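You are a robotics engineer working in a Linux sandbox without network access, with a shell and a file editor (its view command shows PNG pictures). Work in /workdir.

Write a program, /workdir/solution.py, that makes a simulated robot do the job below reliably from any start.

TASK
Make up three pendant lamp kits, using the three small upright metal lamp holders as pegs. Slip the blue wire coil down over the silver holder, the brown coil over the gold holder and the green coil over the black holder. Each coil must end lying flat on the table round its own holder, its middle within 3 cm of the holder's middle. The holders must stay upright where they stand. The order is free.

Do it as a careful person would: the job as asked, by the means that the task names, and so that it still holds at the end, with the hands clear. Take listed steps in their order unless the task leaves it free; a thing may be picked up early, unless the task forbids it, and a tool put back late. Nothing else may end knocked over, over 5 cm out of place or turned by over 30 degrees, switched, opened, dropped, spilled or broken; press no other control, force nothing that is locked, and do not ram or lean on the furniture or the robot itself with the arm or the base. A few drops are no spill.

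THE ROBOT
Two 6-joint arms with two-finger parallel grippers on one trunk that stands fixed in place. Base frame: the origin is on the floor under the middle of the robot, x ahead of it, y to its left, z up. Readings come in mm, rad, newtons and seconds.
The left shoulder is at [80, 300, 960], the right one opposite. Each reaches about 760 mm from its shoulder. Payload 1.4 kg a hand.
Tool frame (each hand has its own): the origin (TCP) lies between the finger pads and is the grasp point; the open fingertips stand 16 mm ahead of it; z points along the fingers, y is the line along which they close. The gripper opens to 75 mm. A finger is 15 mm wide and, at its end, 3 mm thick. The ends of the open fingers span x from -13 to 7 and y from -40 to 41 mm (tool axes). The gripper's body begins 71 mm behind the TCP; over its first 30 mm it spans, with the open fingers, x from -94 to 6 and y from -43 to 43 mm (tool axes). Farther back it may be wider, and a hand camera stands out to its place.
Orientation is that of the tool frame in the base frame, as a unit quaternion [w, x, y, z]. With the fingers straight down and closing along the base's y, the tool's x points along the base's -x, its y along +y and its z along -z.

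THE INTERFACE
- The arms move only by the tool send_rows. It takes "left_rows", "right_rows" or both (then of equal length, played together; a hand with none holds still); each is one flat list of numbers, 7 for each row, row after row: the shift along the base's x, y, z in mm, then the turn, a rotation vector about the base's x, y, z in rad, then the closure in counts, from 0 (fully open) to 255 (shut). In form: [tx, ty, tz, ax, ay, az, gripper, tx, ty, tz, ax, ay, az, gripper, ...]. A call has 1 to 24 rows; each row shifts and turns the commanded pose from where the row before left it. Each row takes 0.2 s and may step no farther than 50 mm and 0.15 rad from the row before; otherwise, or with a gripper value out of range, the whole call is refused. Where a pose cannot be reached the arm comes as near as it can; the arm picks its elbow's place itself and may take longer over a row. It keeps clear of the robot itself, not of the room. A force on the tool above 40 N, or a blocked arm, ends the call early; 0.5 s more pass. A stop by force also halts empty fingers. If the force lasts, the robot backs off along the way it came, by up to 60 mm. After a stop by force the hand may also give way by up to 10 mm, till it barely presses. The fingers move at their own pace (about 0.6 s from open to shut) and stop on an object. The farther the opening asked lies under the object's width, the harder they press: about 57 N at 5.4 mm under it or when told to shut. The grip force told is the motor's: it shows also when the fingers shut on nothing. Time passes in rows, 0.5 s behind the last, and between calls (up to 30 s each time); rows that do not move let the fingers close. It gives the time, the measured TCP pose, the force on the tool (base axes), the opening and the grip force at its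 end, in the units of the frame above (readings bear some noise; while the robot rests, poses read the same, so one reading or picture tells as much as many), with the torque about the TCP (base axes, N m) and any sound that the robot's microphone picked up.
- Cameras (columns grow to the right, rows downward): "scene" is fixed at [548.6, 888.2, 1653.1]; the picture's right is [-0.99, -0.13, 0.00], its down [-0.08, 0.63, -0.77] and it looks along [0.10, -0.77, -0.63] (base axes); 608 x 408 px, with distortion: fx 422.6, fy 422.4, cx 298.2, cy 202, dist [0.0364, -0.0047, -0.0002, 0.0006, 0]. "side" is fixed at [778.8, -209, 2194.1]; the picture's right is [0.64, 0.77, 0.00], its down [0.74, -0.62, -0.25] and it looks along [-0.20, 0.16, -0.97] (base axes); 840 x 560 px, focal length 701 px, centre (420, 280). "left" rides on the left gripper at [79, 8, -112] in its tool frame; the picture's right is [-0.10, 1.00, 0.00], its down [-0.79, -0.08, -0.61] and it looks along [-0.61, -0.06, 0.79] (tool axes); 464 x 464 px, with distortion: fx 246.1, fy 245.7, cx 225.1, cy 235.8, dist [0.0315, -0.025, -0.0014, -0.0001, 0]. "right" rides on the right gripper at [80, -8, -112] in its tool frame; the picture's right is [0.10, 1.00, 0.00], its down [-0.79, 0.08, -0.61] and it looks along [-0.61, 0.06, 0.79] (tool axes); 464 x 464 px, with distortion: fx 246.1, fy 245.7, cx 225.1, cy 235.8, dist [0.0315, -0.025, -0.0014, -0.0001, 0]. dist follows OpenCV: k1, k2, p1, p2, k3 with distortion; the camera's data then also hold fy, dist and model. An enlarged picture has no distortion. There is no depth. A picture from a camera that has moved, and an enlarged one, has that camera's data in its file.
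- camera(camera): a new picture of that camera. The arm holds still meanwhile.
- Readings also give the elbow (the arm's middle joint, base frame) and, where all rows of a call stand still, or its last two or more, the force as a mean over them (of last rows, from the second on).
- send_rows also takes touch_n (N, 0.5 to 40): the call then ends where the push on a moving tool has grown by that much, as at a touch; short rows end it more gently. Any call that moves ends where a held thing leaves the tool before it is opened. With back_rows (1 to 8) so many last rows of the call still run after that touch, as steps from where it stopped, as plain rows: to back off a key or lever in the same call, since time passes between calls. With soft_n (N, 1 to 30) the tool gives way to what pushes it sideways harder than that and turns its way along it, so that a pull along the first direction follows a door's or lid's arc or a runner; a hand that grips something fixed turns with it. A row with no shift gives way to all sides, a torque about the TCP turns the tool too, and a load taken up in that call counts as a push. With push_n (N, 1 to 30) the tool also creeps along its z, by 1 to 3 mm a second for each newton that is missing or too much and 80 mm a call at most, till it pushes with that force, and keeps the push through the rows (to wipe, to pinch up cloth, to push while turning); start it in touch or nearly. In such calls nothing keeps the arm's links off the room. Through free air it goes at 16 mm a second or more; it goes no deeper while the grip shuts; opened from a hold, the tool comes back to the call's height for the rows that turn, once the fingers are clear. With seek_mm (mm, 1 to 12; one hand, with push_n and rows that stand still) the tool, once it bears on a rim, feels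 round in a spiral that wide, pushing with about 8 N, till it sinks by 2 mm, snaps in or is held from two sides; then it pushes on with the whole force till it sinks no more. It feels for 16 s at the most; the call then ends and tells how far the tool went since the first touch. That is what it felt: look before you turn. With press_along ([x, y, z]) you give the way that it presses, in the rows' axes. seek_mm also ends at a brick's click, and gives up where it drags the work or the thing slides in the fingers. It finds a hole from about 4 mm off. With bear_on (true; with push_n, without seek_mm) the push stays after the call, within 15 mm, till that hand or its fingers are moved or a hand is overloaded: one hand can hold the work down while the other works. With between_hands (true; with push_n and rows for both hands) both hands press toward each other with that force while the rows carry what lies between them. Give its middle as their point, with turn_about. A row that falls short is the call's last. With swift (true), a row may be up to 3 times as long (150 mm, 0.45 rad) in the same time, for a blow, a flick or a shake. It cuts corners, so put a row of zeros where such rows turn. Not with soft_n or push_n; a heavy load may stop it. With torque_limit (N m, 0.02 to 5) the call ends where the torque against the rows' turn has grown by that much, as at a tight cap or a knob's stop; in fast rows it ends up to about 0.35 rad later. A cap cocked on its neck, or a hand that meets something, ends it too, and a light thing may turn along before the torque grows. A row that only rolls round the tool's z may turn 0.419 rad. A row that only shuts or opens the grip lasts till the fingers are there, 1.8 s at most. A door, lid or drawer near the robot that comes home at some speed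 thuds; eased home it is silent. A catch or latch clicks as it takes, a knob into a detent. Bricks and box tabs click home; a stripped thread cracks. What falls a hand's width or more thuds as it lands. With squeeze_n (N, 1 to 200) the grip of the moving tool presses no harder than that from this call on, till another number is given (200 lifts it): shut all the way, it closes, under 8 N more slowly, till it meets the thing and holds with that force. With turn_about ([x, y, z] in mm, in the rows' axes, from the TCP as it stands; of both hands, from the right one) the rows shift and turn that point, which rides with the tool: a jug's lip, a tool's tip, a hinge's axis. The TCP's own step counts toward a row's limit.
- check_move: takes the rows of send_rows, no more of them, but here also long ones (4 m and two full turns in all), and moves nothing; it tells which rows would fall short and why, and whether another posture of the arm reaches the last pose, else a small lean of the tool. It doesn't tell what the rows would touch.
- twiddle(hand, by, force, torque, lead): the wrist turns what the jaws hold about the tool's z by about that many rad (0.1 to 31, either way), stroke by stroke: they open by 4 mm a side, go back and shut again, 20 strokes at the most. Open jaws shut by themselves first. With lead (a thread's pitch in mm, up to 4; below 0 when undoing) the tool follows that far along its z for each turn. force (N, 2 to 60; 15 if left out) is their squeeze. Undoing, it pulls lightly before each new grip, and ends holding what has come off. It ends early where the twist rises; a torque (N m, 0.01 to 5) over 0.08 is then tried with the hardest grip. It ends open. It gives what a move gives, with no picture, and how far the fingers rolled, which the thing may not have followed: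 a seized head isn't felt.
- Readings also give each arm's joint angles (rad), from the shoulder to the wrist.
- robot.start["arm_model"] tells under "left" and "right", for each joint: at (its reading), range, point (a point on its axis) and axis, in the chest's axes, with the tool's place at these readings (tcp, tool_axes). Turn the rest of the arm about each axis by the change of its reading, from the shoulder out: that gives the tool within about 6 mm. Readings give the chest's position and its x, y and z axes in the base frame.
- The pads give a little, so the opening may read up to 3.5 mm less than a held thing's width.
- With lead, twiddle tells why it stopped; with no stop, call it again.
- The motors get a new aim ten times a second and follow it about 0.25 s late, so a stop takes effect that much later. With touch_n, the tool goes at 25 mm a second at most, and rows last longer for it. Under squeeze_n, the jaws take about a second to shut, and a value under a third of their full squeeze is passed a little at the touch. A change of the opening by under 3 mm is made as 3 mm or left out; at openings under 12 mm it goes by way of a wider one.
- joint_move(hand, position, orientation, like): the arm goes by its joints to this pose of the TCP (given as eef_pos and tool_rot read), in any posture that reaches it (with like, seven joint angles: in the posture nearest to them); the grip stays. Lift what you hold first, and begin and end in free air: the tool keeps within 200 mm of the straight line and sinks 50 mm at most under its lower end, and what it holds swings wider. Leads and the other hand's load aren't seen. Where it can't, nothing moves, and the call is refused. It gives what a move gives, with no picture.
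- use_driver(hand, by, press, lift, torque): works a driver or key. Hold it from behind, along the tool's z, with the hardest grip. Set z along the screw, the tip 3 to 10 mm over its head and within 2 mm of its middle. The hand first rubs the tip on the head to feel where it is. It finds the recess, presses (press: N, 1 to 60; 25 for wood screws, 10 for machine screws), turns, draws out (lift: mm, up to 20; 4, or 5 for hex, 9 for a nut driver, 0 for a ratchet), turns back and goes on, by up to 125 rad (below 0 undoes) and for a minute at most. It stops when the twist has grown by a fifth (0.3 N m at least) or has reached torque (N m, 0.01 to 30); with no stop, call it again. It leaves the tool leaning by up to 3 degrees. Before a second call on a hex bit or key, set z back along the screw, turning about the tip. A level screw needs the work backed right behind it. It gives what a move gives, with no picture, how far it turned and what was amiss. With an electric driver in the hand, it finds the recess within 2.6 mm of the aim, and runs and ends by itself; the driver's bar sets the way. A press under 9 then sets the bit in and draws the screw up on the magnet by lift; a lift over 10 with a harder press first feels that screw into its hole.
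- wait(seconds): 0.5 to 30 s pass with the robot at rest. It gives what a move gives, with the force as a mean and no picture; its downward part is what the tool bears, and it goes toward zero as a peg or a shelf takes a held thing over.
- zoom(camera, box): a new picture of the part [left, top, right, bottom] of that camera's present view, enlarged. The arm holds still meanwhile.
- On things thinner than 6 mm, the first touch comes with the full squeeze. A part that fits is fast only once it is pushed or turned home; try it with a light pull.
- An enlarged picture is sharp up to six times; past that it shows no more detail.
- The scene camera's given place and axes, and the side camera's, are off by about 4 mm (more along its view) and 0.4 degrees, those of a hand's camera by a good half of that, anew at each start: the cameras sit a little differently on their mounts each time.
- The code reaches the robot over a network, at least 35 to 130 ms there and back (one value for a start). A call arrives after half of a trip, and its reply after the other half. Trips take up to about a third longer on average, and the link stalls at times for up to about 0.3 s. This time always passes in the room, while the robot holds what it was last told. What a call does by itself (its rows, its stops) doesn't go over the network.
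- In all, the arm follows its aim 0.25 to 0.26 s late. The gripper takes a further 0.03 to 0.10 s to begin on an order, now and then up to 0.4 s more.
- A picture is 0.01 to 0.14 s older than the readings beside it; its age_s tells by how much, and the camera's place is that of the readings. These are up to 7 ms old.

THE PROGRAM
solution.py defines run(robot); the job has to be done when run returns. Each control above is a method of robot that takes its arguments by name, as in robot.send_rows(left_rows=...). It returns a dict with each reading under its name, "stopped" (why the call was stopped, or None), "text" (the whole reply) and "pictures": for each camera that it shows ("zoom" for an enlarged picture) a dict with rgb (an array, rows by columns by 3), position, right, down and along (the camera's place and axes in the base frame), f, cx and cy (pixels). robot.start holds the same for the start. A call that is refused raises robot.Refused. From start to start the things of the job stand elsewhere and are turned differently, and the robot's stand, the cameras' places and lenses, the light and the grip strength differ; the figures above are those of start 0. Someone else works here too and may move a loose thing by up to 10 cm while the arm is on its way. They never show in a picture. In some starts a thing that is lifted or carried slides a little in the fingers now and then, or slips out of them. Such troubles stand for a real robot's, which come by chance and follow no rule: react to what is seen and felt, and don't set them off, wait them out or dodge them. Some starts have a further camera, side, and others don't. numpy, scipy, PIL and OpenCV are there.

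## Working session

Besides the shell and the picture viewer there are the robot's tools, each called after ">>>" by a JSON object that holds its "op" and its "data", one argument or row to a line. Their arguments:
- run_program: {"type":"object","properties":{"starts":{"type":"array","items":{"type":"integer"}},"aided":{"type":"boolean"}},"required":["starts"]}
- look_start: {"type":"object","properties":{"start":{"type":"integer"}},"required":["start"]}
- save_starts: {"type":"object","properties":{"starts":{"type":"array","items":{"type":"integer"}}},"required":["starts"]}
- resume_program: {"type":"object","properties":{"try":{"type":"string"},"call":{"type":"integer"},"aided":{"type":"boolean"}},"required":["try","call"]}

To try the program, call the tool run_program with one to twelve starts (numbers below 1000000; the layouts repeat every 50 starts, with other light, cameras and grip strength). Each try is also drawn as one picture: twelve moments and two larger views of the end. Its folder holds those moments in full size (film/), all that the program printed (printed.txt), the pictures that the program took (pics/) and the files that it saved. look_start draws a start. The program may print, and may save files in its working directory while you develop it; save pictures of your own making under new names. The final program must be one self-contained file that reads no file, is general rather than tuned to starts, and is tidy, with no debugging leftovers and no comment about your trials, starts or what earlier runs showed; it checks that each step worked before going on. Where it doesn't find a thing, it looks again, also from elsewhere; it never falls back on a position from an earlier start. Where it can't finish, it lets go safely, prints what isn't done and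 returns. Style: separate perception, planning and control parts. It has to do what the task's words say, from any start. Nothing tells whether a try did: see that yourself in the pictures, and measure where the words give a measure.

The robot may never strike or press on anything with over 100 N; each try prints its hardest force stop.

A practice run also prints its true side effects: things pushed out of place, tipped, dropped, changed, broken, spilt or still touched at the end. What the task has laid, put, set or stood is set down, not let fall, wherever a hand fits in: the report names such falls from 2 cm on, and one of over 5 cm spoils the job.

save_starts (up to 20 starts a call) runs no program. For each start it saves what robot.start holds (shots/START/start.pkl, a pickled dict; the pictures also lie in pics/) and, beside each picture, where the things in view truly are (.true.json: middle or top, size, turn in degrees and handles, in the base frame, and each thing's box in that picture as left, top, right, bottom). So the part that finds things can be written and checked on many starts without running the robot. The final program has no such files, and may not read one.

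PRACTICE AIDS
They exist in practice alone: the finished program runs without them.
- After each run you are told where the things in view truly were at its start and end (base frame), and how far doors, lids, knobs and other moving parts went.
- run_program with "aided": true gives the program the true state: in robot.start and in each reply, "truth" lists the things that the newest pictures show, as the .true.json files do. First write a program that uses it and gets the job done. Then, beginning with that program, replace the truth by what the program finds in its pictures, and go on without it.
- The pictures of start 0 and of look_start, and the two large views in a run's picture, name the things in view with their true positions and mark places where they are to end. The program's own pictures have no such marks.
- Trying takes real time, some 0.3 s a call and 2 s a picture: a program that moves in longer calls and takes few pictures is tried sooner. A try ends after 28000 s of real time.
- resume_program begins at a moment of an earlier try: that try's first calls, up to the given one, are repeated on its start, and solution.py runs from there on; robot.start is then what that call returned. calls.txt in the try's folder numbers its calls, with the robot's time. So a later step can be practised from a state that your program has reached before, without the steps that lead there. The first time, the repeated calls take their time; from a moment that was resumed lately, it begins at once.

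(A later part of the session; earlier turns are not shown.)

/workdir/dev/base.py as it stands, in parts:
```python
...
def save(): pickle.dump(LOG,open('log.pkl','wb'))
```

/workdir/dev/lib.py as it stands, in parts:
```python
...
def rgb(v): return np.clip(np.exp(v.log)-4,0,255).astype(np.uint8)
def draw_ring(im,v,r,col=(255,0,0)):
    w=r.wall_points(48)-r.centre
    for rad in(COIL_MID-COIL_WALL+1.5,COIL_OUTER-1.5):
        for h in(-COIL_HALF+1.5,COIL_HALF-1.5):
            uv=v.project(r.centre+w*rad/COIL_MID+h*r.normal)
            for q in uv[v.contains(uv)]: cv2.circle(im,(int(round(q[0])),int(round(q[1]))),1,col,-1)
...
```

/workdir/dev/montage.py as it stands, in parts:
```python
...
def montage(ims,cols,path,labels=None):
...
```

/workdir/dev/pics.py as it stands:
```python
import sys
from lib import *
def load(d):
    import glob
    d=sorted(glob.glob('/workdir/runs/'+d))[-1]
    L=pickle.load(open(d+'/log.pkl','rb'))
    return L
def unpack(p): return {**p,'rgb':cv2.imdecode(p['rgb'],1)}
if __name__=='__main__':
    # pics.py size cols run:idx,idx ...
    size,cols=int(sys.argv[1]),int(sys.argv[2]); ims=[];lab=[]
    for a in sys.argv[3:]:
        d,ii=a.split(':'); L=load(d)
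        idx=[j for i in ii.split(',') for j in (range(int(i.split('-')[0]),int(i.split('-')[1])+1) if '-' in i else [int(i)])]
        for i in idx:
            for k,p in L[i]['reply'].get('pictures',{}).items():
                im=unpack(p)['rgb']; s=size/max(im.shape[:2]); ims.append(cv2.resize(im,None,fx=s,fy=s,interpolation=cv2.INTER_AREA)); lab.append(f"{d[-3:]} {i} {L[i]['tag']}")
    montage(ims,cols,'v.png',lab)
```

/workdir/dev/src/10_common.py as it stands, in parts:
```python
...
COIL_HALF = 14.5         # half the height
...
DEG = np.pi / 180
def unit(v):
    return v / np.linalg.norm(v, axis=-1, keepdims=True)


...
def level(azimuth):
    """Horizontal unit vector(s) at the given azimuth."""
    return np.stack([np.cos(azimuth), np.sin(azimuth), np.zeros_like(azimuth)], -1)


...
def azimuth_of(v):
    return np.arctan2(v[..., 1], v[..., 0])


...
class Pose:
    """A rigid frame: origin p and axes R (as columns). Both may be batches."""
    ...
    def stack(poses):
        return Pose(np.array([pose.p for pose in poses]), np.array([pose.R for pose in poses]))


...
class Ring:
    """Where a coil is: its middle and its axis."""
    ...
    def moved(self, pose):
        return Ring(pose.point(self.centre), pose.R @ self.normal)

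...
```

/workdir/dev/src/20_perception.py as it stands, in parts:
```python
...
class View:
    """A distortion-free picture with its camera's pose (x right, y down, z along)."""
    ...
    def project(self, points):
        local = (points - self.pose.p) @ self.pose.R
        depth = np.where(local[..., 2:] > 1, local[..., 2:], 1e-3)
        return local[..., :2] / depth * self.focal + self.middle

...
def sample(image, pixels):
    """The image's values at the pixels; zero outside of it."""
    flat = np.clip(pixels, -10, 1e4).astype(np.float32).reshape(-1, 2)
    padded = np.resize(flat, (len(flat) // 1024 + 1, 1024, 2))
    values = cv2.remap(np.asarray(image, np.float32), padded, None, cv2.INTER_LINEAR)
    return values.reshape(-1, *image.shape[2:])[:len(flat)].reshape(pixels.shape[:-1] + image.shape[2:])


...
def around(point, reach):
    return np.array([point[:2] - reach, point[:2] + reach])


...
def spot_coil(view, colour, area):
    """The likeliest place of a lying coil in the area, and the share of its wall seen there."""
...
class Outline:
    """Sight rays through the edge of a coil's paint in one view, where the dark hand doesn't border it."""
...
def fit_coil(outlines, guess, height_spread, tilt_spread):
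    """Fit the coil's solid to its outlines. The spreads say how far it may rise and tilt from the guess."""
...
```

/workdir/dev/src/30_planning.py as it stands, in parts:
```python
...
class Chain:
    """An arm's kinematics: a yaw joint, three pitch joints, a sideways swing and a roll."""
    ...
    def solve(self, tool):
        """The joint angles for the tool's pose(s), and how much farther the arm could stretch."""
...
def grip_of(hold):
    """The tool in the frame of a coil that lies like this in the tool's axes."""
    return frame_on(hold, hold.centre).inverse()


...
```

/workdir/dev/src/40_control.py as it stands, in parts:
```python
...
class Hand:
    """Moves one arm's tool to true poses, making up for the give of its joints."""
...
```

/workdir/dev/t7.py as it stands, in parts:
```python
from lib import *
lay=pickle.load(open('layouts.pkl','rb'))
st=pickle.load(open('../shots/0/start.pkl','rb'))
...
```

View /workdir/dev/v.png

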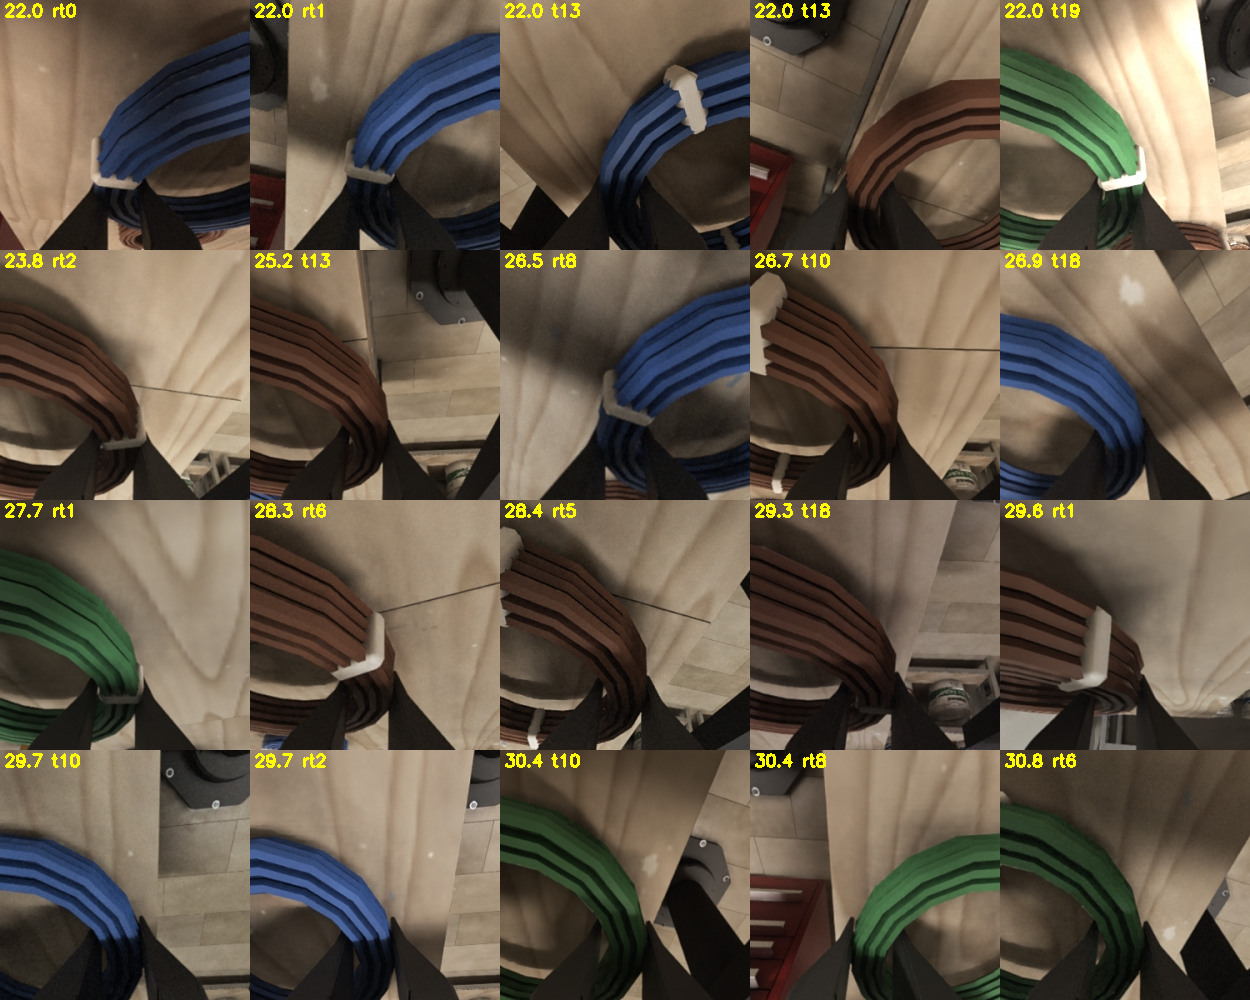

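```bash
cd /workdir/dev; cat > t12.py <<'E'
from pics import *
import glob,sys
def tie_profile(view,ring,colour):
    az=np.arange(180)*2*DEG
    a=unit(np.array([1.,0,0])-ring.normal[0]*ring.normal); b=np.cross(ring.normal,a)
    way=np.cos(az)[:,None]*a+np.sin(az)[:,None]*b
    pts=np.stack([ring.centre+r*way+COIL_HALF*ring.normal for r in(58,62,66,70)],1)
    uv=view.project(pts)
    l=sample(view.light,uv).mean(1)
    return l-ndimage.grey_opening(l,9,mode='wrap')
rows=[]
for d in sorted(sum([glob.glob('../runs/'+a) for a in sys.argv[1:]],[])):
    L=load(d.split('/')[-1]); truth=[]
    for i,e in enumerate(L):
        if e['reply'].get('pictures') and 'truth' in e['reply']: truth=e['reply']['truth']+truth
        if e['tag']=='lift' and L[i-1]['tag']=='take':
            n=[k for k in e['kw']][0].split('_')[0]; h=e['state']['hands'][n]; P=Pose(*h['pose']); r=Ring(*h['hold']).moved(P)
            t=[o for o in truth if o['name']=='wire coil' and np.linalg.norm(np.array(o['centre'])[:2]-r.centre[:2])<40][0]
            col=min(e['state']['coils'],key=lambda c:np.linalg.norm(e['state']['coils'][c][0]-r.centre))
            az=azimuth_of(P.p-r.centre)/DEG
            Z=[f for f in L[:i] if f['tag']=='sight_coil'][-3:]
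            out=[];tot=0
            for f,cn in zip(Z[1:],('scene','side')):
                v=View(unpack(f['reply']['pictures']['zoom']),Pose(*f['state']['cams'][cn])); l=tie_profile(v,r,col)
                tot=tot+l
                pk=[k for k in np.argsort(-l) if l[k]==ndimage.maximum_filter(l,15,mode='wrap')[k]][:3]
                out.append(' '.join(f'{2*k}:{l[k]:.1f}' for k in pk))
            fold=ndimage.gaussian_filter1d(tot[:90]+tot[90:],1,mode='wrap'); tie=2*np.argmax(fold)
            rows.append(((az-tie)%180,h['gap']))
            print(d[-3:],col[:2],f"gap {h['gap']:.1f} rel {(az-tie)%180:.0f} tie {tie} yaw {t['yaw']%180:.0f} |",' | '.join(out))
D=np.array(rows); a=np.radians(D[:,0]); g=D[:,1]
for N in range(2,25,2):
    A=np.c_[np.ones(len(a)),np.cos(N*a),np.sin(N*a)]; c=np.linalg.lstsq(A,g,rcond=None)[0]
    print(N,round((g-A@c).std(),2),round(np.degrees(np.arctan2(c[2],c[1]))/N,1),end=' | ')
E
python3 t12.py '00[67]_*'
```

```text
rt0 gr gap 23.4 rel 42 tie 106 yaw 107 | 288:1.2 110:1.1 56:0.2 | 288:1.5 106:0.6 210:0.5
rt0 br gap 27.6 rel 132 tie 82 yaw 82 | 262:1.5 82:1.3 18:0.2 | 260:1.6 84:1.2 204:0.5
rt0 bl gap 22.0 rel 21 tie 178 yaw 177 | 356:1.5 180:1.2 216:0.3 | 358:1.6 178:1.3 132:0.2
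t18 gr gap 22.1 rel 18 tie 150 yaw 149 | 330:1.0 140:0.4 216:0.4 | 326:1.0 152:1.0 38:0.1
t18 bl gap 26.9 rel 60 tie 86 yaw 85 | 84:1.4 266:1.2 352:0.1 | 86:1.6 264:1.2 166:0.2
t18 br gap 29.4 rel 2 tie 174 yaw 175 | 176:1.6 356:1.5 124:0.3 | 176:1.3 352:1.3 48:0.1
rt1 gr gap 27.7 rel 177 tie 156 yaw 156 | 338:1.6 154:1.4 116:0.3 | 332:1.1 160:0.9 66:0.1
rt1 bl gap 22.0 rel 21 tie 0 yaw 0 | 178:1.3 2:1.3 100:0.1 | 182:1.2 358:1.1 280:0.2
rt1 br gap 29.6 rel 130 tie 34 yaw 33 | 210:1.4 36:1.4 134:0.4 | 214:1.4 30:1.2 62:0.1
t10 bl gap 29.7 rel 59 tie 122 yaw 122 | 122:1.3 246:0.3 12:0.3 | 124:1.5 300:1.1 242:0.1
t10 gr gap 30.4 rel 53 tie 138 yaw 138 | 138:1.1 320:0.5 260:0.3 | 316:1.3 140:1.0 198:0.2
t10 br gap 27.1 rel 96 tie 76 yaw 76 | 76:1.3 252:0.2 294:0.2 | 256:1.4 78:1.2 296:0.2
t13 gr gap 22.6 rel 23 tie 166 yaw 165 | 0:0.6 194:0.3 62:0.2 | 164:1.1 346:1.0 246:0.2
t13 bl gap 22.0 rel 60 tie 100 yaw 100 | 282:1.4 102:0.7 80:0.2 | 98:1.0 78:0.4 210:0.2
t13 br gap 22.0 rel 106 tie 92 yaw 91 | 274:1.4 14:0.5 304:0.3 | 274:1.1 92:0.9 298:0.2
t13 br gap 25.2 rel 83 tie 86 yaw 85 | 268:1.3 118:0.4 84:0.3 | 268:1.2 86:1.2 172:0.2
t19 bl gap 23.2 rel 82 tie 86 yaw 85 | 84:1.5 266:1.3 124:0.2 | 86:1.3 264:1.1 226:0.1
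t19 gr gap 22.0 rel 168 tie 168 yaw 168 | 348:1.6 168:1.5 116:0.2 | 172:1.2 342:1.1 20:0.1
t19 br gap 27.7 rel 165 tie 24 yaw 24 | 26:1.3 202:1.1 182:0.5 | 206:1.1 22:1.1 356:0.2
rt2 bl gap 29.7 rel 93 tie 86 yaw 87 | 86:1.4 266:1.2 352:0.2 | 86:1.5 266:1.2 126:0.1
rt2 gr gap 22.1 rel 99 tie 74 yaw 73 | 252:1.5 74:1.3 204:0.4 | 252:1.1 76:1.0 194:0.2
rt2 br gap 23.8 rel 170 tie 12 yaw 13 | 190:1.5 16:1.5 148:0.3 | 194:1.5 12:1.5 262:0.1
rt3 gr gap 22.2 rel 28 tie 162 yaw 161 | 162:1.4 340:1.4 202:0.2 | 344:1.3 160:1.2 120:0.3
rt5 bl gap 22.0 rel 76 tie 104 yaw 104 | 102:1.2 286:1.2 346:0.1 | 104:1.3 282:1.0 158:0.1
rt5 gr gap 22.1 rel 65 tie 92 yaw 91 | 270:1.4 92:1.4 150:0.2 | 92:1.1 270:1.0 58:0.1
rt5 br gap 28.4 rel 98 tie 92 yaw 93 | 274:1.3 10:0.2 304:0.2 | 272:1.3 94:1.1 220:0.1
rt6 bl gap 22.0 rel 30 tie 120 yaw 120 | 118:1.3 300:1.3 42:0.1 | 122:1.4 298:1.0 152:0.1
rt6 gr gap 30.8 rel 98 tie 94 yaw 95 | 276:1.5 130:0.4 90:0.3 | 274:1.0 96:0.9 60:0.1
rt6 br gap 28.3 rel 141 tie 18 yaw 17 | 196:1.3 20:1.2 98:0.2 | 14:1.2 200:1.1 336:0.1
rt8 gr gap 30.4 rel 123 tie 52 yaw 53 | 232:1.5 54:1.2 178:0.4 | 50:1.0 220:0.1 254:0.1
rt8 bl gap 26.5 rel 31 tie 178 yaw 177 | 176:1.3 358:1.2 130:0.1 | 354:1.1 180:1.1 30:0.2
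rt8 br gap 22.9 rel 168 tie 0 yaw 0 | 180:1.5 2:1.4 332:0.2 | 358:1.3 182:1.2 50:0.1
2 2.95 -57.5 | 4 3.22 -34.8 | 6 3.14 -3.5 | 8 2.54 2.2 | 10 3.2 16.2 | 12 2.92 4.6 | 14 3.24 2.4 | 16 3.15 5.7 | 18 3.05 -4.6 | 20 3.13 0.2 | 22 3.17 -2.1 | 24 3.2 -4.7 | 
```

```bash
cd /workdir/dev; cat > t13.py <<'E'
from pics import *
import glob,sys
rows=[]
for d in sorted(sum([glob.glob('../runs/'+a) for a in sys.argv[1:]],[])):
    L=load(d.split('/')[-1]); truth=[]
    for i,e in enumerate(L):
        if e['reply'].get('pictures') and 'truth' in e['reply']: truth=e['reply']['truth']+truth
        if e['tag']=='lift' and L[i-1]['tag']=='take':
            n=[k for k in e['kw']][0].split('_')[0]; h=e['state']['hands'][n]; P=Pose(*h['pose']); r=Ring(*h['hold']).moved(P)
            t=[o for o in truth if o['name']=='wire coil' and np.linalg.norm(np.array(o['centre'])[:2]-r.centre[:2])<40][0]
            az=azimuth_of(P.p-r.centre); tang=level(az+np.pi/2)
            side=np.sign(P.R[:,0]@tang); lean=np.arcsin(P.R[:,2]@tang)/DEG
            mis=np.arcsin(P.R[:,1]@tang)/DEG*np.sign(P.R[:,1]@level(az))
            # after lifting
            f=[f for f in L[i:] if f['tag']=='track' and f['call']=='zoom'][0]; h2=f['state']['hands'][n]; P2=Pose(*h2['pose']); r2=Ring(*h2['hold']).moved(P2)
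            t2=min([o for o in f['reply']['truth'] if o['name']=='wire coil'],key=lambda o:np.linalg.norm(np.array(o['centre'])-r2.centre))
            az2=azimuth_of(P2.p-r2.centre); tang2=level(az2+np.pi/2); mis2=np.arcsin(P2.R[:,1]@tang2)/DEG*np.sign(P2.R[:,1]@level(az2))
            rows.append(((az/DEG-t['yaw'])%360,side,lean,mis,P.p[2]-880,h['gap'],(az2/DEG-t2['yaw'])%360,mis2,grip_of(Ring(*h2['hold'])).p[0]))
D=np.array(rows); g=D[:,5]; np.save('/tmp/D.npy',D)
res=[]
for N in range(5,25):
  for ds in np.arange(-14,15,1):
    for dl in np.arange(-.4,.41,.05):
      for dm in (-1,-.5,0,.5,1):
        a=np.radians(D[:,0]+ds*D[:,1]+dl*D[:,2]+dm*D[:,3]); A=np.c_[np.ones(len(a)),np.cos(N*a),np.sin(N*a)]; c=np.linalg.lstsq(A,g,rcond=None)[0]
        res.append(((g-A@c).std(),N,ds,dl,dm,np.degrees(np.arctan2(c[2],c[1]))/N))
res.sort(); seen=set()
for r in res:
    if r[1] not in seen and len(seen)<4: seen.add(r[1]); print(np.round(r,2))
_,N,ds,dl,dm,ph=res[0]
eff=(D[:,0]+ds*D[:,1]+dl*D[:,2]+dm*D[:,3]-ph+180/N)%(360/N)-180/N
for k in np.argsort(eff): print(f'{eff[k]:.0f}',D[k].round(0))
E
python3 t13.py '00[67]_*'
```

```text
[ 0.94  8.   -7.   -0.25  1.    0.87]
[ 2.58 18.   -3.    0.4   1.    9.21]
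[ 2.62 21.   10.    0.1  -0.5  -7.03]
[ 2.65 10.   12.    0.3  -1.   -3.08]
-22 [210.   1. -16.  -3.  17.  22. 209.  -4.  16.]
-21 [348.   1.  -8.  -3.  17.  22. 347.  -7.  14.]
-21 [287.  -1.   0.   2.  18.  22. 284.  10.  49.]
-18 [201.  -1.   8.   1.  16.  22. 201.   1.  15.]
-17 [199.  -1.  -0.   3.  17.  22. 198.   6.  14.]
-16 [24. -1. 16.  3. 19. 23. 24.  2. 18.]
-15 [349.   1. -17.  -0.  15.  24. 348.  -6.  14.]
-14 [ 83.   1.  -0.   1.  15.  23.  79. -13.  14.]
-12 [168.   1. -26.   1.  16.  23. 168.  -6.  18.]
-11 [264.   1. -16.  -1.  22.  25. 262.  -7.  13.]
-11 [ 41.   1.  -8.  -1.  16.  23.  38. -10.  11.]
-10 [32. -1. 16.  0. 17. 26. 31.  3. 15.]
-9 [312.   1.   1.   2.  15.  28. 311.  -8.  13.]
-8 [177.   1. -16.  -1.  18.  28. 178.  -5.  11.]
-7 [165.  -1.   1.   2.  16.  28. 161.   9.  50.]
-6 [272.   1.   1.  -0.  21.  30. 273. -13.  13.]
-4 [311.   1. -39.  -2.  18.  30. 312.   3.  12.]
-4 [122.  -1.  -0.   3.  19.  30. 122.  11.  12.]
-3 [53.  1.  0. -4. 16. 30. 53. -7. 15.]
-3 [277.   1.   1.  -1.  17.  31. 278.  -9.  13.]
-0 [  1.   1. -26.  -0.  14.  29.   2.   0.  16.]
3 [277.   1. -16.  -1.  14.  28. 278.  -1.  17.]
3 [239.   1.   1.  -3.  19.  30. 239. -10.  13.]
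3 [322.   1. -25.  -2.  15.  28. 321.   3.  15.]
4 [ 96.   1. -18.   1.  14.  27.  97.   3.  18.]
9 [241.   1.  -8.  -2.  17.  27. 242.  -3.  16.]
17 [ 66.   1. -16.  -0.  17.  22.  66.   0.  18.]
19 [100.  -1.  -1.   2.  17.  22. 102.   9.  17.]
19 [209.   1.   0.  -2.  19.  22. 211. -10.  14.]
20 [240.  -1.  -0.  -1.  15.  22. 242.   7.  15.]
21 [22. -1. 25. -1. 19. 22. 23. -1. 18.]
22 [ 76.   1.   0.  -1.  14.  22.  75. -12.  15.]
```

```bash
cd /workdir/dev; cat > t14.py <<'E'
from pics import *
import glob,json
lay=pickle.load(open('layouts.pkl','rb'))
def edist(hat,p):
    t=np.linspace(0,2*np.pi,720); E=np.c_[hat['size'][0]/2*np.cos(t),hat['size'][1]/2*np.sin(t)]
    y=np.radians(hat['yaw']); E=E@np.array([[np.cos(y),np.sin(y)],[-np.sin(y),np.cos(y)]])+hat['centre'][:2]
    d=E-p[:2]; k=np.argmin(np.hypot(*d.T)); return np.hypot(*d[k]),np.degrees(np.arctan2(d[k,1],d[k,0]))
names=set()
for s in range(20):
    T=[o for f in glob.glob(f'../shots/{s}/**/*.true.json',recursive=True) for o in json.load(open(f))['things']]
    names|={o['name'] for o in T}
    hat=[o for o in T if 'hat' in o['name']]
    if not hat: print(s,'no hat'); continue
    h=np.array(lay[s]['holders']['green']); d,a=edist(hat[0],h)
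    out=f"{s} hat {hat[0]['centre'][:2]} {hat[0]['size']} yaw {hat[0]['yaw']} black {h} d {d:.0f} az {a:.0f} bearing {azimuth_of(h-[80,-300])/DEG:.0f}"
    for r in glob.glob(f'../runs/00[67]_start{s}'):
        L=load(r.split('/')[-1]); TT=[o for e in L[::-1] for o in e['reply'].get('truth',[]) if o['name']=='wire coil' and np.linalg.norm(np.array(o['centre'][:2])-h)<35]
        if TT: out+=f" | coil d {edist(hat[0],np.array(TT[0]['centre']))[0]:.0f} z {TT[0]['centre'][2]}"
    print(out)
print(names)
E
python3 t14.py
```

```text
0 no hat
1 no hat
2 no hat
3 no hat
4 no hat
5 no hat
6 no hat
7 no hat
8 no hat
9 no hat
10 no hat
11 no hat
12 no hat
13 no hat
14 no hat
15 no hat
16 no hat
17 no hat
18 no hat
19 no hat
{'store table', 'lamp holder', 'wire coil'}
```

```bash
cd /workdir/dev; cat > t14.py <<'E'
from pics import *
import glob,json
lay=pickle.load(open('layouts.pkl','rb'))
def edist(c,p):
    t=np.linspace(0,2*np.pi,720); E=np.c_[112.5*np.cos(t),143*np.sin(t)]+c
    d=E-p[:2]; k=np.argmin(np.hypot(*d.T)); return np.hypot(*d[k]),np.degrees(np.arctan2(d[k,1],d[k,0]))
for s in range(20):
    T=[o for f in glob.glob(f'../shots/{s}/**/*.true.json',recursive=True) for o in json.load(open(f))['things']]
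    tb=[o for o in T if 'table' in o['name']][0]; c=np.array(tb.get('centre',tb.get('top'))[:2])+[160,-420]
    h=np.array(lay[s]['holders']['green']); d,a=edist(c,h)
    out=f"{s} table {c-[160,-420]} black {h} rel {h-c+[160,-420]} d {d:.0f} az {a:.0f} bearing {azimuth_of(h-[80,-300])/DEG:.0f}"
    for r in glob.glob(f'../runs/00[67]_start{s}'):
        L=load(r.split('/')[-1]); TT=[o for e in L[::-1] for o in e['reply'].get('truth',[]) if o['name']=='wire coil' and np.linalg.norm(np.array(o['centre'][:2])-h)<35]
        hat=[o for e in L for o in e['reply'].get('truth',[]) if 'hat' in o['name']]
        if TT: out+=f" | coil d {edist(c,np.array(TT[0]['centre']))[0]:.0f} z {TT[0]['centre'][2]} {hat and np.array(hat[0]['centre'][:2])-c}"
    print(out)
print(tb, hat[:1])
E
python3 t14.py
```

```text
0 table [ 680. -100.] black [ 643. -334.] rel [ -37. -234.] d 145 az -37 bearing -3 | coil d 135 z 895.0 [0. 0.]
1 table [ 680. -100.] black [ 681. -362.] rel [   1. -262.] d 98 az -37 bearing -6 | coil d 96 z 895.0 [0. 0.]
2 table [630. -50.] black [ 626. -379.] rel [  -4. -329.] d 69 az -22 bearing -8 | coil d 71 z 900.0 [0. 0.]
3 table [ 680. -100.] black [ 762. -276.] rel [  82. -176.] d 116 az -68 bearing 2 | coil d 121 z 895.0 [0. 0.]
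4 table [680. -50.] black [ 733. -230.] rel [  53. -180.] d 125 az -60 bearing 6
5 table [630. -50.] black [ 620. -366.] rel [ -10. -316.] d 80 az -24 bearing -7 | coil d 80 z 895.0 [0. 0.]
6 table [630. -50.] black [ 764. -252.] rel [ 134. -202.] d 77 az -81 bearing 4 | coil d 59 z 901.0 [0. 0.]
7 table [630. -50.] black [ 768. -267.] rel [ 138. -217.] d 62 az -82 bearing 3
8 table [680. -50.] black [ 710. -246.] rel [  30. -196.] d 124 az -54 bearing 5 | coil d 138 z 895.0 [0. 0.]
9 table [580. -50.] black [ 638. -296.] rel [  58. -246.] d 68 az -52 bearing 0
10 table [630. -50.] black [ 758. -258.] rel [ 128. -208.] d 72 az -79 bearing 4 | coil d 69 z 895.0 [0. 0.]
11 table [680. -50.] black [ 676. -241.] rel [  -4. -191.] d 150 az -48 bearing 6
12 table [ 680. -100.] black [ 696. -315.] rel [  16. -215.] d 118 az -48 bearing -1
13 table [ 630. -150.] black [ 727. -374.] rel [  97. -224.] d 66 az -67 bearing -7 | coil d 71 z 899.0 [0. 0.]
14 table [630. -50.] black [ 741. -203.] rel [ 111. -153.] d 130 az -77 bearing 8
15 table [630. -50.] black [ 679. -212.] rel [  49. -162.] d 143 az -62 bearing 8
16 table [630. -50.] black [ 538. -340.] rel [ -92. -290.] d 165 az -23 bearing -5
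17 table [ 680. -100.] black [ 609. -403.] rel [ -71. -303.] d 141 az -22 bearing -11
18 table [ 680. -100.] black [ 652. -379.] rel [ -28. -279.] d 112 az -30 bearing -8 | coil d 112 z 895.0 [0. 0.]
19 table [ 680. -100.] black [ 649. -372.] rel [ -31. -272.] d 119 az -31 bearing -7 | coil d 107 z 895.0 [0. 0.]
{'name': 'store table', 'top': [680.0, -100.0, 880.0], 'size': [1160.0, 560.0], 'yaw': -90.0} [{'name': 'hard hat', 'centre': [840.0, -520.0, 950.0], 'size': [225.0, 286.0, 140.0], 'yaw': -180.0, 'tilt': 0, 'foot_top_z': [880.0, 1020.0]}]
```

```bash
cd /workdir/dev; cat > t15.py <<'E'
from pics import *
import glob,sys
for d in sorted(sum([glob.glob('../runs/'+a) for a in sys.argv[1:]],[])):
    L=load(d.split('/')[-1])
    for i,e in enumerate(L):
        if e['tag']=='review' and L[i-1]['tag']!='review':
            Z=L[i:i+2]; V=[View(unpack(f['reply']['pictures']['zoom']),Pose(*f['state']['cams'][cn])) for f,cn in zip(Z,('scene','side'))]
            prev=[f for f in L[:i] if f['tag']=='let_go'][0-1]['state']['coils']
            prev0=[f for f in L[:i] if f['tag']=='sight_coil'][-1]['state']['coils']
            col=max(prev,key=lambda c:np.linalg.norm(prev[c][0]-prev0[c][0])); last=prev[col][0]
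            t=min([o for f in Z for o in f['reply']['truth'] if o['name']=='wire coil'],key=lambda o:np.linalg.norm(np.array(o['centre'])-last))
            out=[]
            for vs in (V,V[:1],V[1:]):
                flat,seen=max((spot_coil(v,col,around(last,150)) for v in vs),key=lambda s:s[1])
                ol=[Outline(v,col,flat) for v in vs]; a=fit_coil(ol,flat,1.,.1*DEG); b=fit_coil(ol,a.ring,1.,20*DEG)
                out.append(f'{b.ring.tilt/DEG:4.1f} {a.misfit-b.misfit:4.1f} s{b.support:.1f}')
            print(d[-3:],col[:2],t['tilt'],' | '.join(out),f'down {azimuth_of(b.ring.normal)/DEG:.0f}' if t['tilt'] else '')
E
python3 t15.py '00[67]_*'
```

```text
rt0 gr 0  0.8  2.2 s1.0 |  0.8  2.2 s1.0 |  6.6  6.7 s0.9 
rt0 br 0  0.4  0.8 s1.0 |  0.5  0.6 s1.0 |  3.4  1.7 s1.0 
rt0 bl 0  0.6  1.4 s1.0 |  0.8  1.8 s1.0 |  4.5  5.4 s1.0 
t18 gr 0  0.3  0.7 s1.0 |  2.8  3.5 s1.0 |  0.4  0.9 s0.8 
t18 bl 0  0.6  1.7 s1.0 |  1.0  1.6 s0.9 |  0.6  1.5 s1.0 
t18 br 0  0.7  1.6 s1.0 |  1.3  2.8 s0.9 |  0.7  1.9 s0.9 
rt1 gr 0  0.4  1.2 s1.0 |  2.2  2.6 s0.9 |  0.5  1.4 s0.8 
rt1 bl 0  0.8  2.0 s1.0 |  1.1  2.1 s0.9 |  0.6  1.0 s0.9 
rt1 br 0  0.5  0.6 s1.0 |  3.3  3.3 s0.8 |  0.3  0.5 s0.8 
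t10 bl 0  1.0  2.7 s1.0 |  2.6  0.6 s0.4 |  0.8  1.2 s1.0 
t10 gr 0  0.6  2.6 s1.0 |  0.9  2.1 s1.0 |  0.5  1.4 s0.8 
t10 br 0  0.9  3.1 s1.0 |  0.9  1.6 s1.0 |  0.9  1.6 s0.9 
t13 gr 3  2.9 13.4 s1.0 |  2.7  3.4 s1.0 |  2.8  6.3 s0.8 down 102
t13 bl 0  0.5  1.3 s1.0 |  0.9  1.6 s0.9 |  0.2  0.4 s0.8 
t13 br 0  0.9  3.0 s1.0 |  1.4  1.9 s1.0 |  1.0  2.1 s0.7 
t13 br 0  0.8  2.7 s0.9 |  1.0  2.0 s0.9 |  1.0  1.2 s0.3 
t19 bl 0  0.4  1.0 s1.0 |  1.0  2.3 s1.0 |  0.6  1.4 s1.0 
t19 gr 0  0.4  1.5 s1.0 |  4.0  3.6 s1.0 |  0.5  1.8 s0.8 
t19 br 0  0.4  0.2 s1.0 |  1.6  2.9 s1.0 |  0.7  1.9 s0.9 
rt2 bl 0  0.6  0.9 s1.0 |  0.7  1.6 s1.0 |  0.8  1.6 s1.0 
rt2 gr 3  3.5 25.9 s0.9 |  5.6  3.8 s0.9 |  3.8 15.1 s0.8 down 172
rt2 br 0  0.7  0.9 s1.0 |  0.8  0.9 s0.9 |  1.1  1.9 s0.9 
rt5 bl 0  0.5  1.7 s1.0 |  0.7  1.2 s1.0 |  0.5  1.3 s1.0 
rt5 gr 0  0.2  0.4 s1.0 |  1.5  2.5 s0.9 |  0.8  1.2 s0.8 
rt5 br 0  0.5  0.9 s1.0 |  1.0  1.7 s1.0 |  0.7  2.1 s0.9 
rt6 bl 0  0.6  2.5 s1.0 |  1.0  2.7 s1.0 |  0.5  0.9 s0.9 
rt6 gr 4  4.0 42.4 s1.0 |  3.8  7.0 s1.0 |  4.5 35.9 s0.8 down 103
rt6 br 0  0.5  0.9 s1.0 |  1.0  1.9 s0.9 |  0.6  0.7 s0.8 
rt8 gr 0  0.4  1.1 s0.9 |  1.2  0.4 s0.8 |  0.5  0.9 s0.8 
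rt8 bl 0  0.4  1.1 s1.0 |  0.9  0.5 s0.9 |  0.4  0.4 s0.8 
rt8 br 0  0.2  0.1 s1.0 |  0.4  0.3 s0.9 |  0.4  0.3 s0.8 
```

```bash
cd /workdir/dev; cat > calls.py <<'E'
from pics import *
import sys
L=load(sys.argv[1]); a,b=int(sys.argv[2]),int(sys.argv[3])
for i,e in enumerate(L[a:b+1],a):
    if e['call'] not in('send_rows',): continue
    n=[k for k in e['kw']][0].split('_')[0]; r=e['reply']; rows=np.array(e['kw'][n+'_rows']).reshape(-1,7); h=e['state']['hands'][n]
    ch=Chain(L[0]['reply'],n)
    print(i,e['tag'],len(rows),'d',rows[:,:3].sum(0).round(0),'g',rows[-1,6],'pos',np.round(r[n+'_eef_pos']),'cmd-read',(h['cmd'][0]-r[n+'_eef_pos']).round(0),'slack %.0f'%ch.solve(Pose(*h['cmd']))[1],'F',np.round(r[n+'_wrist_force']),'gap',r[n+'_finger_gap'],r['stopped'] or '')
E
grep -v '^\[.*\]      ' ../runs/007_start3/trace.txt | cut -c1-230 | sed -n 1,24p; python3 calls.py 007_start3 15 50; python3 - <<'E'
import sys; sys.path.insert(0,'/workdir/dev')
from pics import *
L=load('007_start3'); print(L[-1]['reply']['text'][:700])
E
```

```text
[  1   1.3]     run 3 off [-1.   0.8 -6.8] lag [ 0.2  0.3  1.3 -1.   0.   0.2] trim [0. 0. 0. 0. 0. 0.]
[  2   3.1]     transit 6 off [ 3.   0.4 -1.6] lag [-0.3  0.5 -0.1 -0.5  0.1  0.1] trim [0. 0. 0. 0. 0. 0.]
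[  3   4.3]     run 3 off [ 0.5  0.9 -2.7] lag [ 0.2  0.7 -0.   0.   0.  -0. ] trim [0. 0. 0. 0. 0. 0.]
[  4   6.1]     transit 6 off [ 3.9 -0.7  0.8] lag [ 0.4  0.5 -0.7 -0.2 -0.2  0.1] trim [0. 0. 0. 0. 0. 0.]
[ 10   6.1] survey {'brown': array([474.4, -80.7]), 'green': array([ 458.2, -309.9]), 'blue': array([528.3, 275.3])} {'blue': array([755.4, 252.7]), 'brown': array([634. , -75.3]), 'green': array([ 773.3, -270.8])}
[ 10   6.1] PICK green right cost 0.7 heading 9 side -1 lean 0
[ 12  17.3]     transit 21 off [-3.5 -2.1  1.2] lag [-0.4 -0.4  0.2  0.5  0.2  0. ] trim [0. 0. 0. 0. 0. 0.]
[ 15  17.3] sight ring [ 458.4 -309.3  894.5] tilt 0 h 0 err [ 6.4  1.7 -0.5] dt 0 holder [ 773.3 -270.8] RELERR [0.  1.5] shift [6.8 2.  1.1] skew [-2.5  0.4  0. ]
[ 16  20.6]     take 1 off [ 0.7  1.2 -1.2] lag [ 0.3  0.7 -0.6  0.4 -0.2  0.3] trim [0. 0. 0. 0. 0. 0.]
[ 17  22.6]     take 7 off [1.  1.1 2.8] lag [ 0.3 -0.2 -0.3  0.3 -0.3  0.2] trim [0. 0. 0. 0. 0. 0.]
[ 18  23.4]     take 1 off [0.6 0.5 1.2] lag [ 0.2 -0.1 -0.1  0.  -0.2  0.1] trim [-0.3  0.2  0.3 -0.2  0.2 -0.1]
[ 21  26.9]     lift 6 off [ 0.3  0.5 -1.5] lag [ 0.2 -0.1  0.5 -0.7 -0.2 -0. ] trim [0. 0. 0. 0. 0. 0.]
[ 24  26.9] track ring [ 456.4 -302.1  919. ] tilt 2 h 22 err [ 6.4  0.9 -1. ] dt 1 holder [ 774.3 -270.1] RELERR [-1.  -0.1] shift [ 4.4 -1.1  0.3] skew [-3.1 -1.  -0. ] grip [13.8 -0.  18.6] 0.0 gap 22.2
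[ 25  33.0]     approach 22 off [-2.  -0.6 16.7] lag [-0.1 -2.   0.3  0.6  0.  -0.5] trim [0. 0. 0. 0. 0. 0.]
[ 26  33.8]     approach 1 off [0.1 0.2 4.6] lag [ 0.  -0.5  0.1 -0.1 -0.  -0.2] trim [ 0.   1.6 -0.2 -0.5 -0.   0.4]
[ 29  33.8] track ring [ 712.8 -284.2  966.1] tilt 39 h 28 err [6.8 0.8 1.1] dt 0 holder [ 773.8 -270.1] RELERR [-0.  -0.1] shift [ 4.  -2.6 -1.4] skew [-3.3  0.5  0. ] grip [14.2  0.  27.7] -0.0 gap 22.0
[ 29  33.8] hook heading 10 tilt 40 depth 74
[ 30  36.8]     hook_on 4 off [ 2.8 -0.3  7.7] lag [ 0.1 -0.7  0.4 -1.3 -0.4  0.5] trim [ 0.   1.6 -0.2 -0.5 -0.   0.4]
[ 31  37.8]     hook_on 1 off [1.7 0.2 4.8] lag [-0.  -0.1 -0.6  0.1  0.1  0.2] trim [-0.   2.1 -0.5  0.6  0.3 -0. ]
[ 32  38.5]     hook_on 1 off [ 1.1 -0.4  2.4] lag [-0.1  0.2 -0.8  0.5  0.1 -0.1] trim [-0.   2.2 -0.   0.5  0.2 -0.2]
[ 35  38.5] track ring [ 752.2 -272.4  968.5] tilt 40 h 29 err [7.2 0.6 0.5] dt 0 holder [ 775.3 -269.1] RELERR [-1.1 -1.4] shift [ 4.6 -0.5 -2.8] skew [-3.4  0.3 -0.1] grip [14.2 -0.  27.9] -0.0 gap 22.0
[ 36  41.6]     lower 6 off [1.2 1.2 3.7] lag [ 0.1  0.2 -1.1  0.9 -0.2 -0. ] trim [-0.   2.2 -0.   0.5  0.2 -0.2]
[ 37  43.0]     lower 4 off [1.6 1.1 1.8] lag [ 0.1  0.5 -1.3  1.  -0.1 -0.7] trim [-0.   2.2 -0.   0.5  0.2 -0.2]
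[ 40  43.0] track* ring [ 754.2 -271.3  941.9] tilt 40 h 2 err [8.2 0.7 0.9] dt 0 holder [ 775.3 -270.6] RELERR [-0.2  0.2] shift [ 5.2 -0.3 -0.2] skew [-3.4 -0.1 -0.2] grip [14.2  0.  28.1] -0.0 gap 22.0
16 take 1 d [-7. -1. -1.] g 58.0 pos [ 388. -320.  973.] cmd-read [-1. -1.  1.] slack 122 F [6. 1. 2.] gap 58.0 
17 take 7 d [ -0.  -0. -80.] g 58.0 pos [ 388. -320.  897.] cmd-read [-1. -1. -3.] slack 169 F [4. 0. 0.] gap 58.0 
18 take 1 d [-1. -1. -2.] g 58.0 pos [ 388. -320.  895.] cmd-read [-2. -1. -3.] slack 170 F [-1.  1.  2.] gap 58.0 
20 take 2 d [0. 0. 0.] g 255.0 pos [ 391. -322.  896.] cmd-read [-4.  0. -4.] slack 170 F [1. 0. 3.] gap 22.2 
21 lift 7 d [20. -1. 48.] g 255.0 pos [ 391. -321.  921.] cmd-read [16. -2. 19.] slack 149 F [-1. -0. -8.] gap 22.2 
25 approach 22 d [268.  33.  54.] g 255.0 pos [ 650. -291.  950.] cmd-read [25.  1. 44.] slack 60 F [-7. -2. -6.] gap 22.0 
26 approach 1 d [  3.   1. -14.] g 255.0 pos [ 652. -290.  937.] cmd-read [26.  0. 42.] slack 60 F [-5. -1. -3.] gap 22.0 
30 hook_on 4 d [38.  9. 10.] g 255.0 pos [ 693. -282.  946.] cmd-read [22.  1. 44.] slack 28 F [ 6.  0. -2.] gap 22.0 
31 hook_on 1 d [-2.  0. -7.] g 255.0 pos [ 692. -282.  943.] cmd-read [22.  1. 40.] slack 28 F [ 2.  1. -4.] gap 22.0 
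32 hook_on 1 d [-1. -0. -4.] g 255.0 pos [ 691. -282.  940.] cmd-read [21.  2. 39.] slack 29 F [ 4.  1. -3.] gap 22.0 
36 lower 6 d [  2.  -1. -29.] g 255.0 pos [ 692. -282.  913.] cmd-read [22.  0. 37.] slack 36 F [-13.  -1.  -4.] gap 22.0 
37 lower 4 d [-17.  -0. -47.] g 255.0 pos [ 693. -282.  911.] cmd-read [ 5. -0. -8.] slack 38 F [-1. -1.  3.] gap 22.0 
41 let_go 24 d [0. 0. 0.] g 117.0 pos [ 692. -281.  913.] cmd-read [  6.  -1. -10.] slack 38 F [4. 0. 2.] gap 32.1 stopped in row 5 (right hand): the force on the tool passed its limit at 40 N (the readings are from after the stop); the commanded pose is now the measured one
time: 46.5
left_eef_pos: [243.1, 384.6, 1008.0]
left_tool_rot: [0.001, -0.213, 0.977, 0.001]
left_wrist_force: [0.3, -0.4, -0.1]
left_mean force: [0.99, 0.54, 0.19]
left_ft_torque: [0.0, 0.0, 0.0]
left_finger_gap: 75.0
left_grasp_force: 0.1
left_joint angles: [-0.431, -0.096, 0.0, 1.805, 1.431, 1.573, -0.002]
left_elbow: [55.0, 297.9, 1223.0]
right_eef_pos: [691.8, -281.3, 913.4]
right_tool_rot: [-0.308, 0.674, -0.651, 0.167]
right_wrist_force: [4.0, 0.3, 1.5]
right_mean force: [-0.31, 0.12, 0.71]
right_ft_torque: [0.0, 0.05, 0.0]
right_finger_gap: 32.1
right_grasp_force: 0.0
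right_joint angles: [0.056, 0.892, 0.0, 1.007, 0.543, 1.407, -1.492]
right_elbow: [285.2, -287.9, 1126.1]
right joint
```

```bash
cd /workdir/dev; grep -n 'STOP' ../runs/007_start8/trace.txt; grep -v '^\[.*\]      ' ../runs/007_start8/trace.txt | cut -c1-230 | tail -22; python3 calls.py 007_start8 95 125
```

```text
132:[117 146.7] STOP/SOUND stopped in row 1 (right hand): the arm was blocked; the commanded pose is now the measured one []
[ 97 125.8]     take 1 off [1.1 0.4 4. ] lag [-0.1 -0.4  0.  -0.2  0.3 -0. ] trim [ 0.4  1.1 -0.1 -0.1 -0.3  0.5]
[ 98 126.6]     take 1 off [1.  0.5 3.9] lag [-0.  -0.4 -0.1 -0.   0.   0. ] trim [ 0.5  1.4 -0.1  0.1 -0.5  0.5]
[ 99 127.4]     take 1 off [1.  0.7 3.9] lag [ 0.  -0.3 -0.2 -0.   0.   0. ] trim [ 0.6  1.7  0.   0.1 -0.5  0.5]
[102 131.3]     lift 6 off [4.  1.3 9. ] lag [-0.1 -0.4 -0.9 -0.  -0.1 -0.1] trim [0. 0. 0. 0. 0. 0.]
[103 132.2]     lift 1 off [2.9 1.5 8.4] lag [ 0.  -0.6 -0.6 -0.1 -0.2 -0. ] trim [0.1 0.4 0.8 0.  0.1 0.1]
[104 132.9]     lift 1 off [-1.1 -1.5 -1. ] lag [-0.1 -0.4  0.9 -0.3  0.  -0.1] trim [0.  0.8 1.3 0.1 0.3 0.1]
[107 132.9] track ring [536.8 -19.5 917.3] tilt 0 h 22 err [ 0.8 -0.5 -1.7] dt 0 holder [778.  -37.1] RELERR [ 1.8 -1.4] shift [  4.   -9.9 -10.5] skew [-3.1  2.9 -0.3] grip [18.4  0.  15.8] 0.03 gap 22.9
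[108 138.5]     approach 18 off [-4.8 -1.4  5.8] lag [-0.  -1.4  0.9  0.7  0.2  0.4] trim [0.  0.8 1.3 0.1 0.3 0.1]
[109 139.3]     approach 1 off [-1.1  0.2 -4.9] lag [ 0.   0.3  0.3 -0.   0.  -0.2] trim [ 0.1  1.9  0.5 -0.4  0.1 -0.2]
[110 140.1]     approach 1 off [-0.4  2.4 -0.7] lag [ 0.2  0.2 -0.2 -0.  -0.1 -0.1] trim [ 0.   1.7  0.3 -0.4  0.  -0.1]
[113 140.1] track ring [708.5 -43.9 966.3] tilt 43 h 24 err [ 0.5  1.1 -0.7] dt 0 holder [778.  -36.8] RELERR [ 1.4 -0.1] shift [  5.8  -4.1 -17.7] skew [-2.8  3.6  0.2] grip [18.3  0.  15.7] 0.03 gap 22.9
[113 140.1] hook heading -4 tilt 44 depth 74
[114 143.8]     hook_on 5 off [2.2 0.8 7.4] lag [-0.1 -0.9  1.3 -1.8  0.4 -0.3] trim [ 0.   1.7  0.3 -0.4  0.  -0.1]
[115 144.6]     hook_on 1 off [ 0.1  0.1 -3.1] lag [-0.   0.8 -1.3  1.   0.2 -0.3] trim [ 0.1  2.5 -0.7  1.1 -0.3  0.2]
[116 145.4]     hook_on 1 off [ -0.2   0.  -13.1] lag [-0.1  1.4 -0.7  0.5  0.3  0.1] trim [ 0.1  1.8  0.3  0.2 -0.4  0.4]
[117 146.7] STOP/SOUND stopped in row 1 (right hand): the arm was blocked; the commanded pose is now the measured one []
[117 146.7] follow SETBACK the right arm stopped: stopped in row 1 (right hand): the arm was blocked; the commanded pose is now the measured one
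[117 146.7] hook_on SETBACK the right arm stopped: stopped in row 1 (right hand): the arm was blocked; the commanded pose is now the measured one
[120 155.3]     let_go 7 off [10.8  4.   6. ] lag [-0.   1.5 -1.9 -2.4 -0.2 -0.4] trim [0. 0. 0. 0. 0. 0.]
[122 162.1]     transit 14 off [10.5  1.7 16.5] lag [ 4.4  1.5 -5.4  2.4 -4.   3.2] trim [0. 0. 0. 0. 0. 0.]
[124 162.1] review brown ring [767.3 -41.9 894.5] tilt 0 h 0 err [-0.7  0.1 -0.5] dt 0 holder [778.5 -36.8] RELERR [-0.2 -1.1] seated True
[124 162.1] cpu 29
95 take 7 d [  3.  16. -77.] g 58.0 pos [477.  -4. 905.] cmd-read [-2.  3. -6.] slack 50 F [-0. -1.  2.] gap 58.1 
96 take 1 d [-1. -0. -4.] g 58.0 pos [477.  -4. 904.] cmd-read [-3.  2. -9.] slack 51 F [ 0. -1.  3.] gap 58.1 
97 take 1 d [-1. -0. -3.] g 58.0 pos [476.  -4. 904.] cmd-read [ -4.   2. -13.] slack 51 F [-9. -5.  0.] gap 58.1 
98 take 1 d [-1. -0. -3.] g 58.0 pos [476.  -4. 904.] cmd-read [ -5.   1. -16.] slack 51 F [-4. -4.  3.] gap 58.1 
99 take 1 d [-1. -0. -3.] g 58.0 pos [476.  -4. 904.] cmd-read [ -5.   1. -19.] slack 51 F [-1. -2.  5.] gap 58.1 
101 take 2 d [0. 0. 0.] g 255.0 pos [474.  -3. 904.] cmd-read [ -4.   1. -19.] slack 51 F [-1. -2.  4.] gap 22.9 
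102 lift 8 d [20.  8. 79.] g 255.0 pos [478.  -2. 939.] cmd-read [12.  7. 26.] slack 36 F [-5. -2. -7.] gap 22.9 
103 lift 1 d [-3. -1. -8.] g 255.0 pos [477.  -2. 938.] cmd-read [10.  6. 19.] slack 38 F [ 4.  2. -3.] gap 22.9 
104 lift 1 d [-2. -1. -7.] g 255.0 pos [473.  -5. 929.] cmd-read [12.  8. 21.] slack 39 F [ 5.  2. -2.] gap 22.9 
108 approach 18 d [189. -47.  49.] g 255.0 pos [655. -53. 950.] cmd-read [20.  9. 48.] slack 51 F [-4. -1. -3.] gap 22.9 
109 approach 1 d [ 4.  1. -4.] g 255.0 pos [659. -51. 940.] cmd-read [20.  8. 54.] slack 49 F [-9. -3. -6.] gap 22.9 
110 approach 1 d [ 1. -0.  4.] g 255.0 pos [660. -49. 944.] cmd-read [20.  6. 54.] slack 49 F [ 3.  1. -4.] gap 22.9 
114 hook_on 9 d [38. 21.  6.] g 255.0 pos [703. -27. 955.] cmd-read [15.  5. 49.] slack 7 F [-13.  -6.  -7.] gap 22.9 
115 hook_on 1 d [-1. -0. -6.] g 255.0 pos [701. -28. 945.] cmd-read [15.  5. 53.] slack 6 F [-15.  -8.  -7.] gap 22.9 
116 hook_on 1 d [-0. -0.  3.] g 255.0 pos [700. -28. 935.] cmd-read [16.  5. 65.] slack 7 F [13.  5. -4.] gap 22.9 
117 hook_on 1 d [-1. -0. 11.] g 255.0 pos [691. -30. 919.] cmd-read [24.  7. 92.] slack 7 F [-3. -2.  1.] gap 22.9 stopped in row 1 (right hand): the arm was blocked; the commanded pose is now the measured one
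118 let_go 24 d [0. 0. 0.] g 114.0 pos [697. -29. 932.] cmd-read [ -6.  -1. -13.] slack 8 F [-2. -1.  0.] gap 41.8 
119 let_go 3 d [0. 0. 0.] g 103.0 pos [699. -28. 929.] cmd-read [ -8.  -2. -10.] slack 8 F [8. 4. 1.] gap 44.8 
120 let_go 7 d [-19. -13.  76.] g 103.0 pos [ 683.  -39. 1001.] cmd-read [-11.  -4.  -6.] slack 15 F [ 0.  1. -2.] gap 44.8 
121 transit 24 d [-359. -346.   32.] g 103.0 pos [ 325. -386. 1043.] cmd-read [-90.   5. -16.] slack 143 F [ 7. -2.  4.] gap 44.8 
122 transit 4 d [-78.   9.   1.] g 103.0 pos [ 246. -378. 1044.] cmd-read [-11.  -2. -17.] slack 143 F [3. 0. 3.] gap 44.8 
```

```bash
cd /workdir/dev; cat > t16.py <<'E'
from pics import *
import glob,sys
ims=[];lab=[]
for d in ('007_start13','007_start19'):
    L=load(d)
    for i,e in enumerate(L):
        if e['tag']=='track' and e['call']=='camera':
            n=e['kw']['camera']; h=e['state']['hands'][n]; h2=L[i+1]['state']['hands'][n]
            if np.linalg.norm(h['hold'][0]-h2['hold'][0])>12:
                hand=Hand(type('R',(),{'start':L[0]['reply']}),n); P=Pose(*h['pose'])
                v=View(unpack(e['reply']['pictures'][n]),P@hand.mount); r=Ring(*h['hold']).moved(P)
                im=rgb(v); im2=im.copy(); im2[v.paint['brown']]=(255,255,0); draw_ring(im,v,r); o=Outline(v,'brown',r)
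                for q in v.project(o.origin+100*o.rays): cv2.circle(im2,(int(q[0]),int(q[1])),1,(0,0,255),-1)
                ims+=[im,im2]; lab+=[f'{d} {i}']*2
                m=v.paint['brown']; lb,k=ndimage.label(m)
                for j in np.argsort(-np.bincount(lb.ravel())[1:])[:4]+1: print(d,j,(lb==j).sum(),np.percentile(v.tint[lb==j],[10,50,90],axis=0).T.round(2).tolist())
montage(ims,4,'v.png',lab)
E
python3 t16.py
```

```text
007_start13 3 1187 [[0.18, 0.46, 0.49], [-0.09, -0.07, -0.02]]
007_start13 1 301 [[0.11, 0.27, 0.47], [-0.02, 0.0, 0.03]]
007_start13 9 33 [[0.41, 0.48, 0.5], [-0.11, -0.08, -0.07]]
007_start13 11 20 [[0.48, 0.5, 0.5], [-0.08, -0.07, -0.07]]
007_start13 1 18384 [[0.21, 0.26, 0.32], [0.03, 0.07, 0.12]]
007_start13 4 11704 [[0.2, 0.25, 0.31], [0.02, 0.06, 0.12]]
007_start13 3 8026 [[0.22, 0.32, 0.36], [-0.07, -0.05, 0.03]]
007_start13 16 488 [[0.16, 0.38, 0.43], [-0.11, -0.08, -0.02]]
007_start19 12 22 [[0.1, 0.11, 0.13], [-0.03, 0.01, 0.03]]
007_start19 9 17 [[0.09, 0.1, 0.12], [-0.11, -0.1, -0.09]]
007_start19 4 14 [[0.09, 0.1, 0.1], [-0.02, -0.0, 0.03]]
007_start19 8 6 [[0.1, 0.12, 0.13], [0.03, 0.04, 0.06]]
007_start19 1 23681 [[0.21, 0.25, 0.28], [0.04, 0.07, 0.09]]
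007_start19 17 6054 [[0.14, 0.19, 0.25], [-0.01, 0.03, 0.06]]
007_start19 45 2070 [[0.23, 0.28, 0.31], [-0.08, -0.07, -0.06]]
007_start19 2 1951 [[0.13, 0.21, 0.43], [-0.06, -0.0, 0.04]]
```

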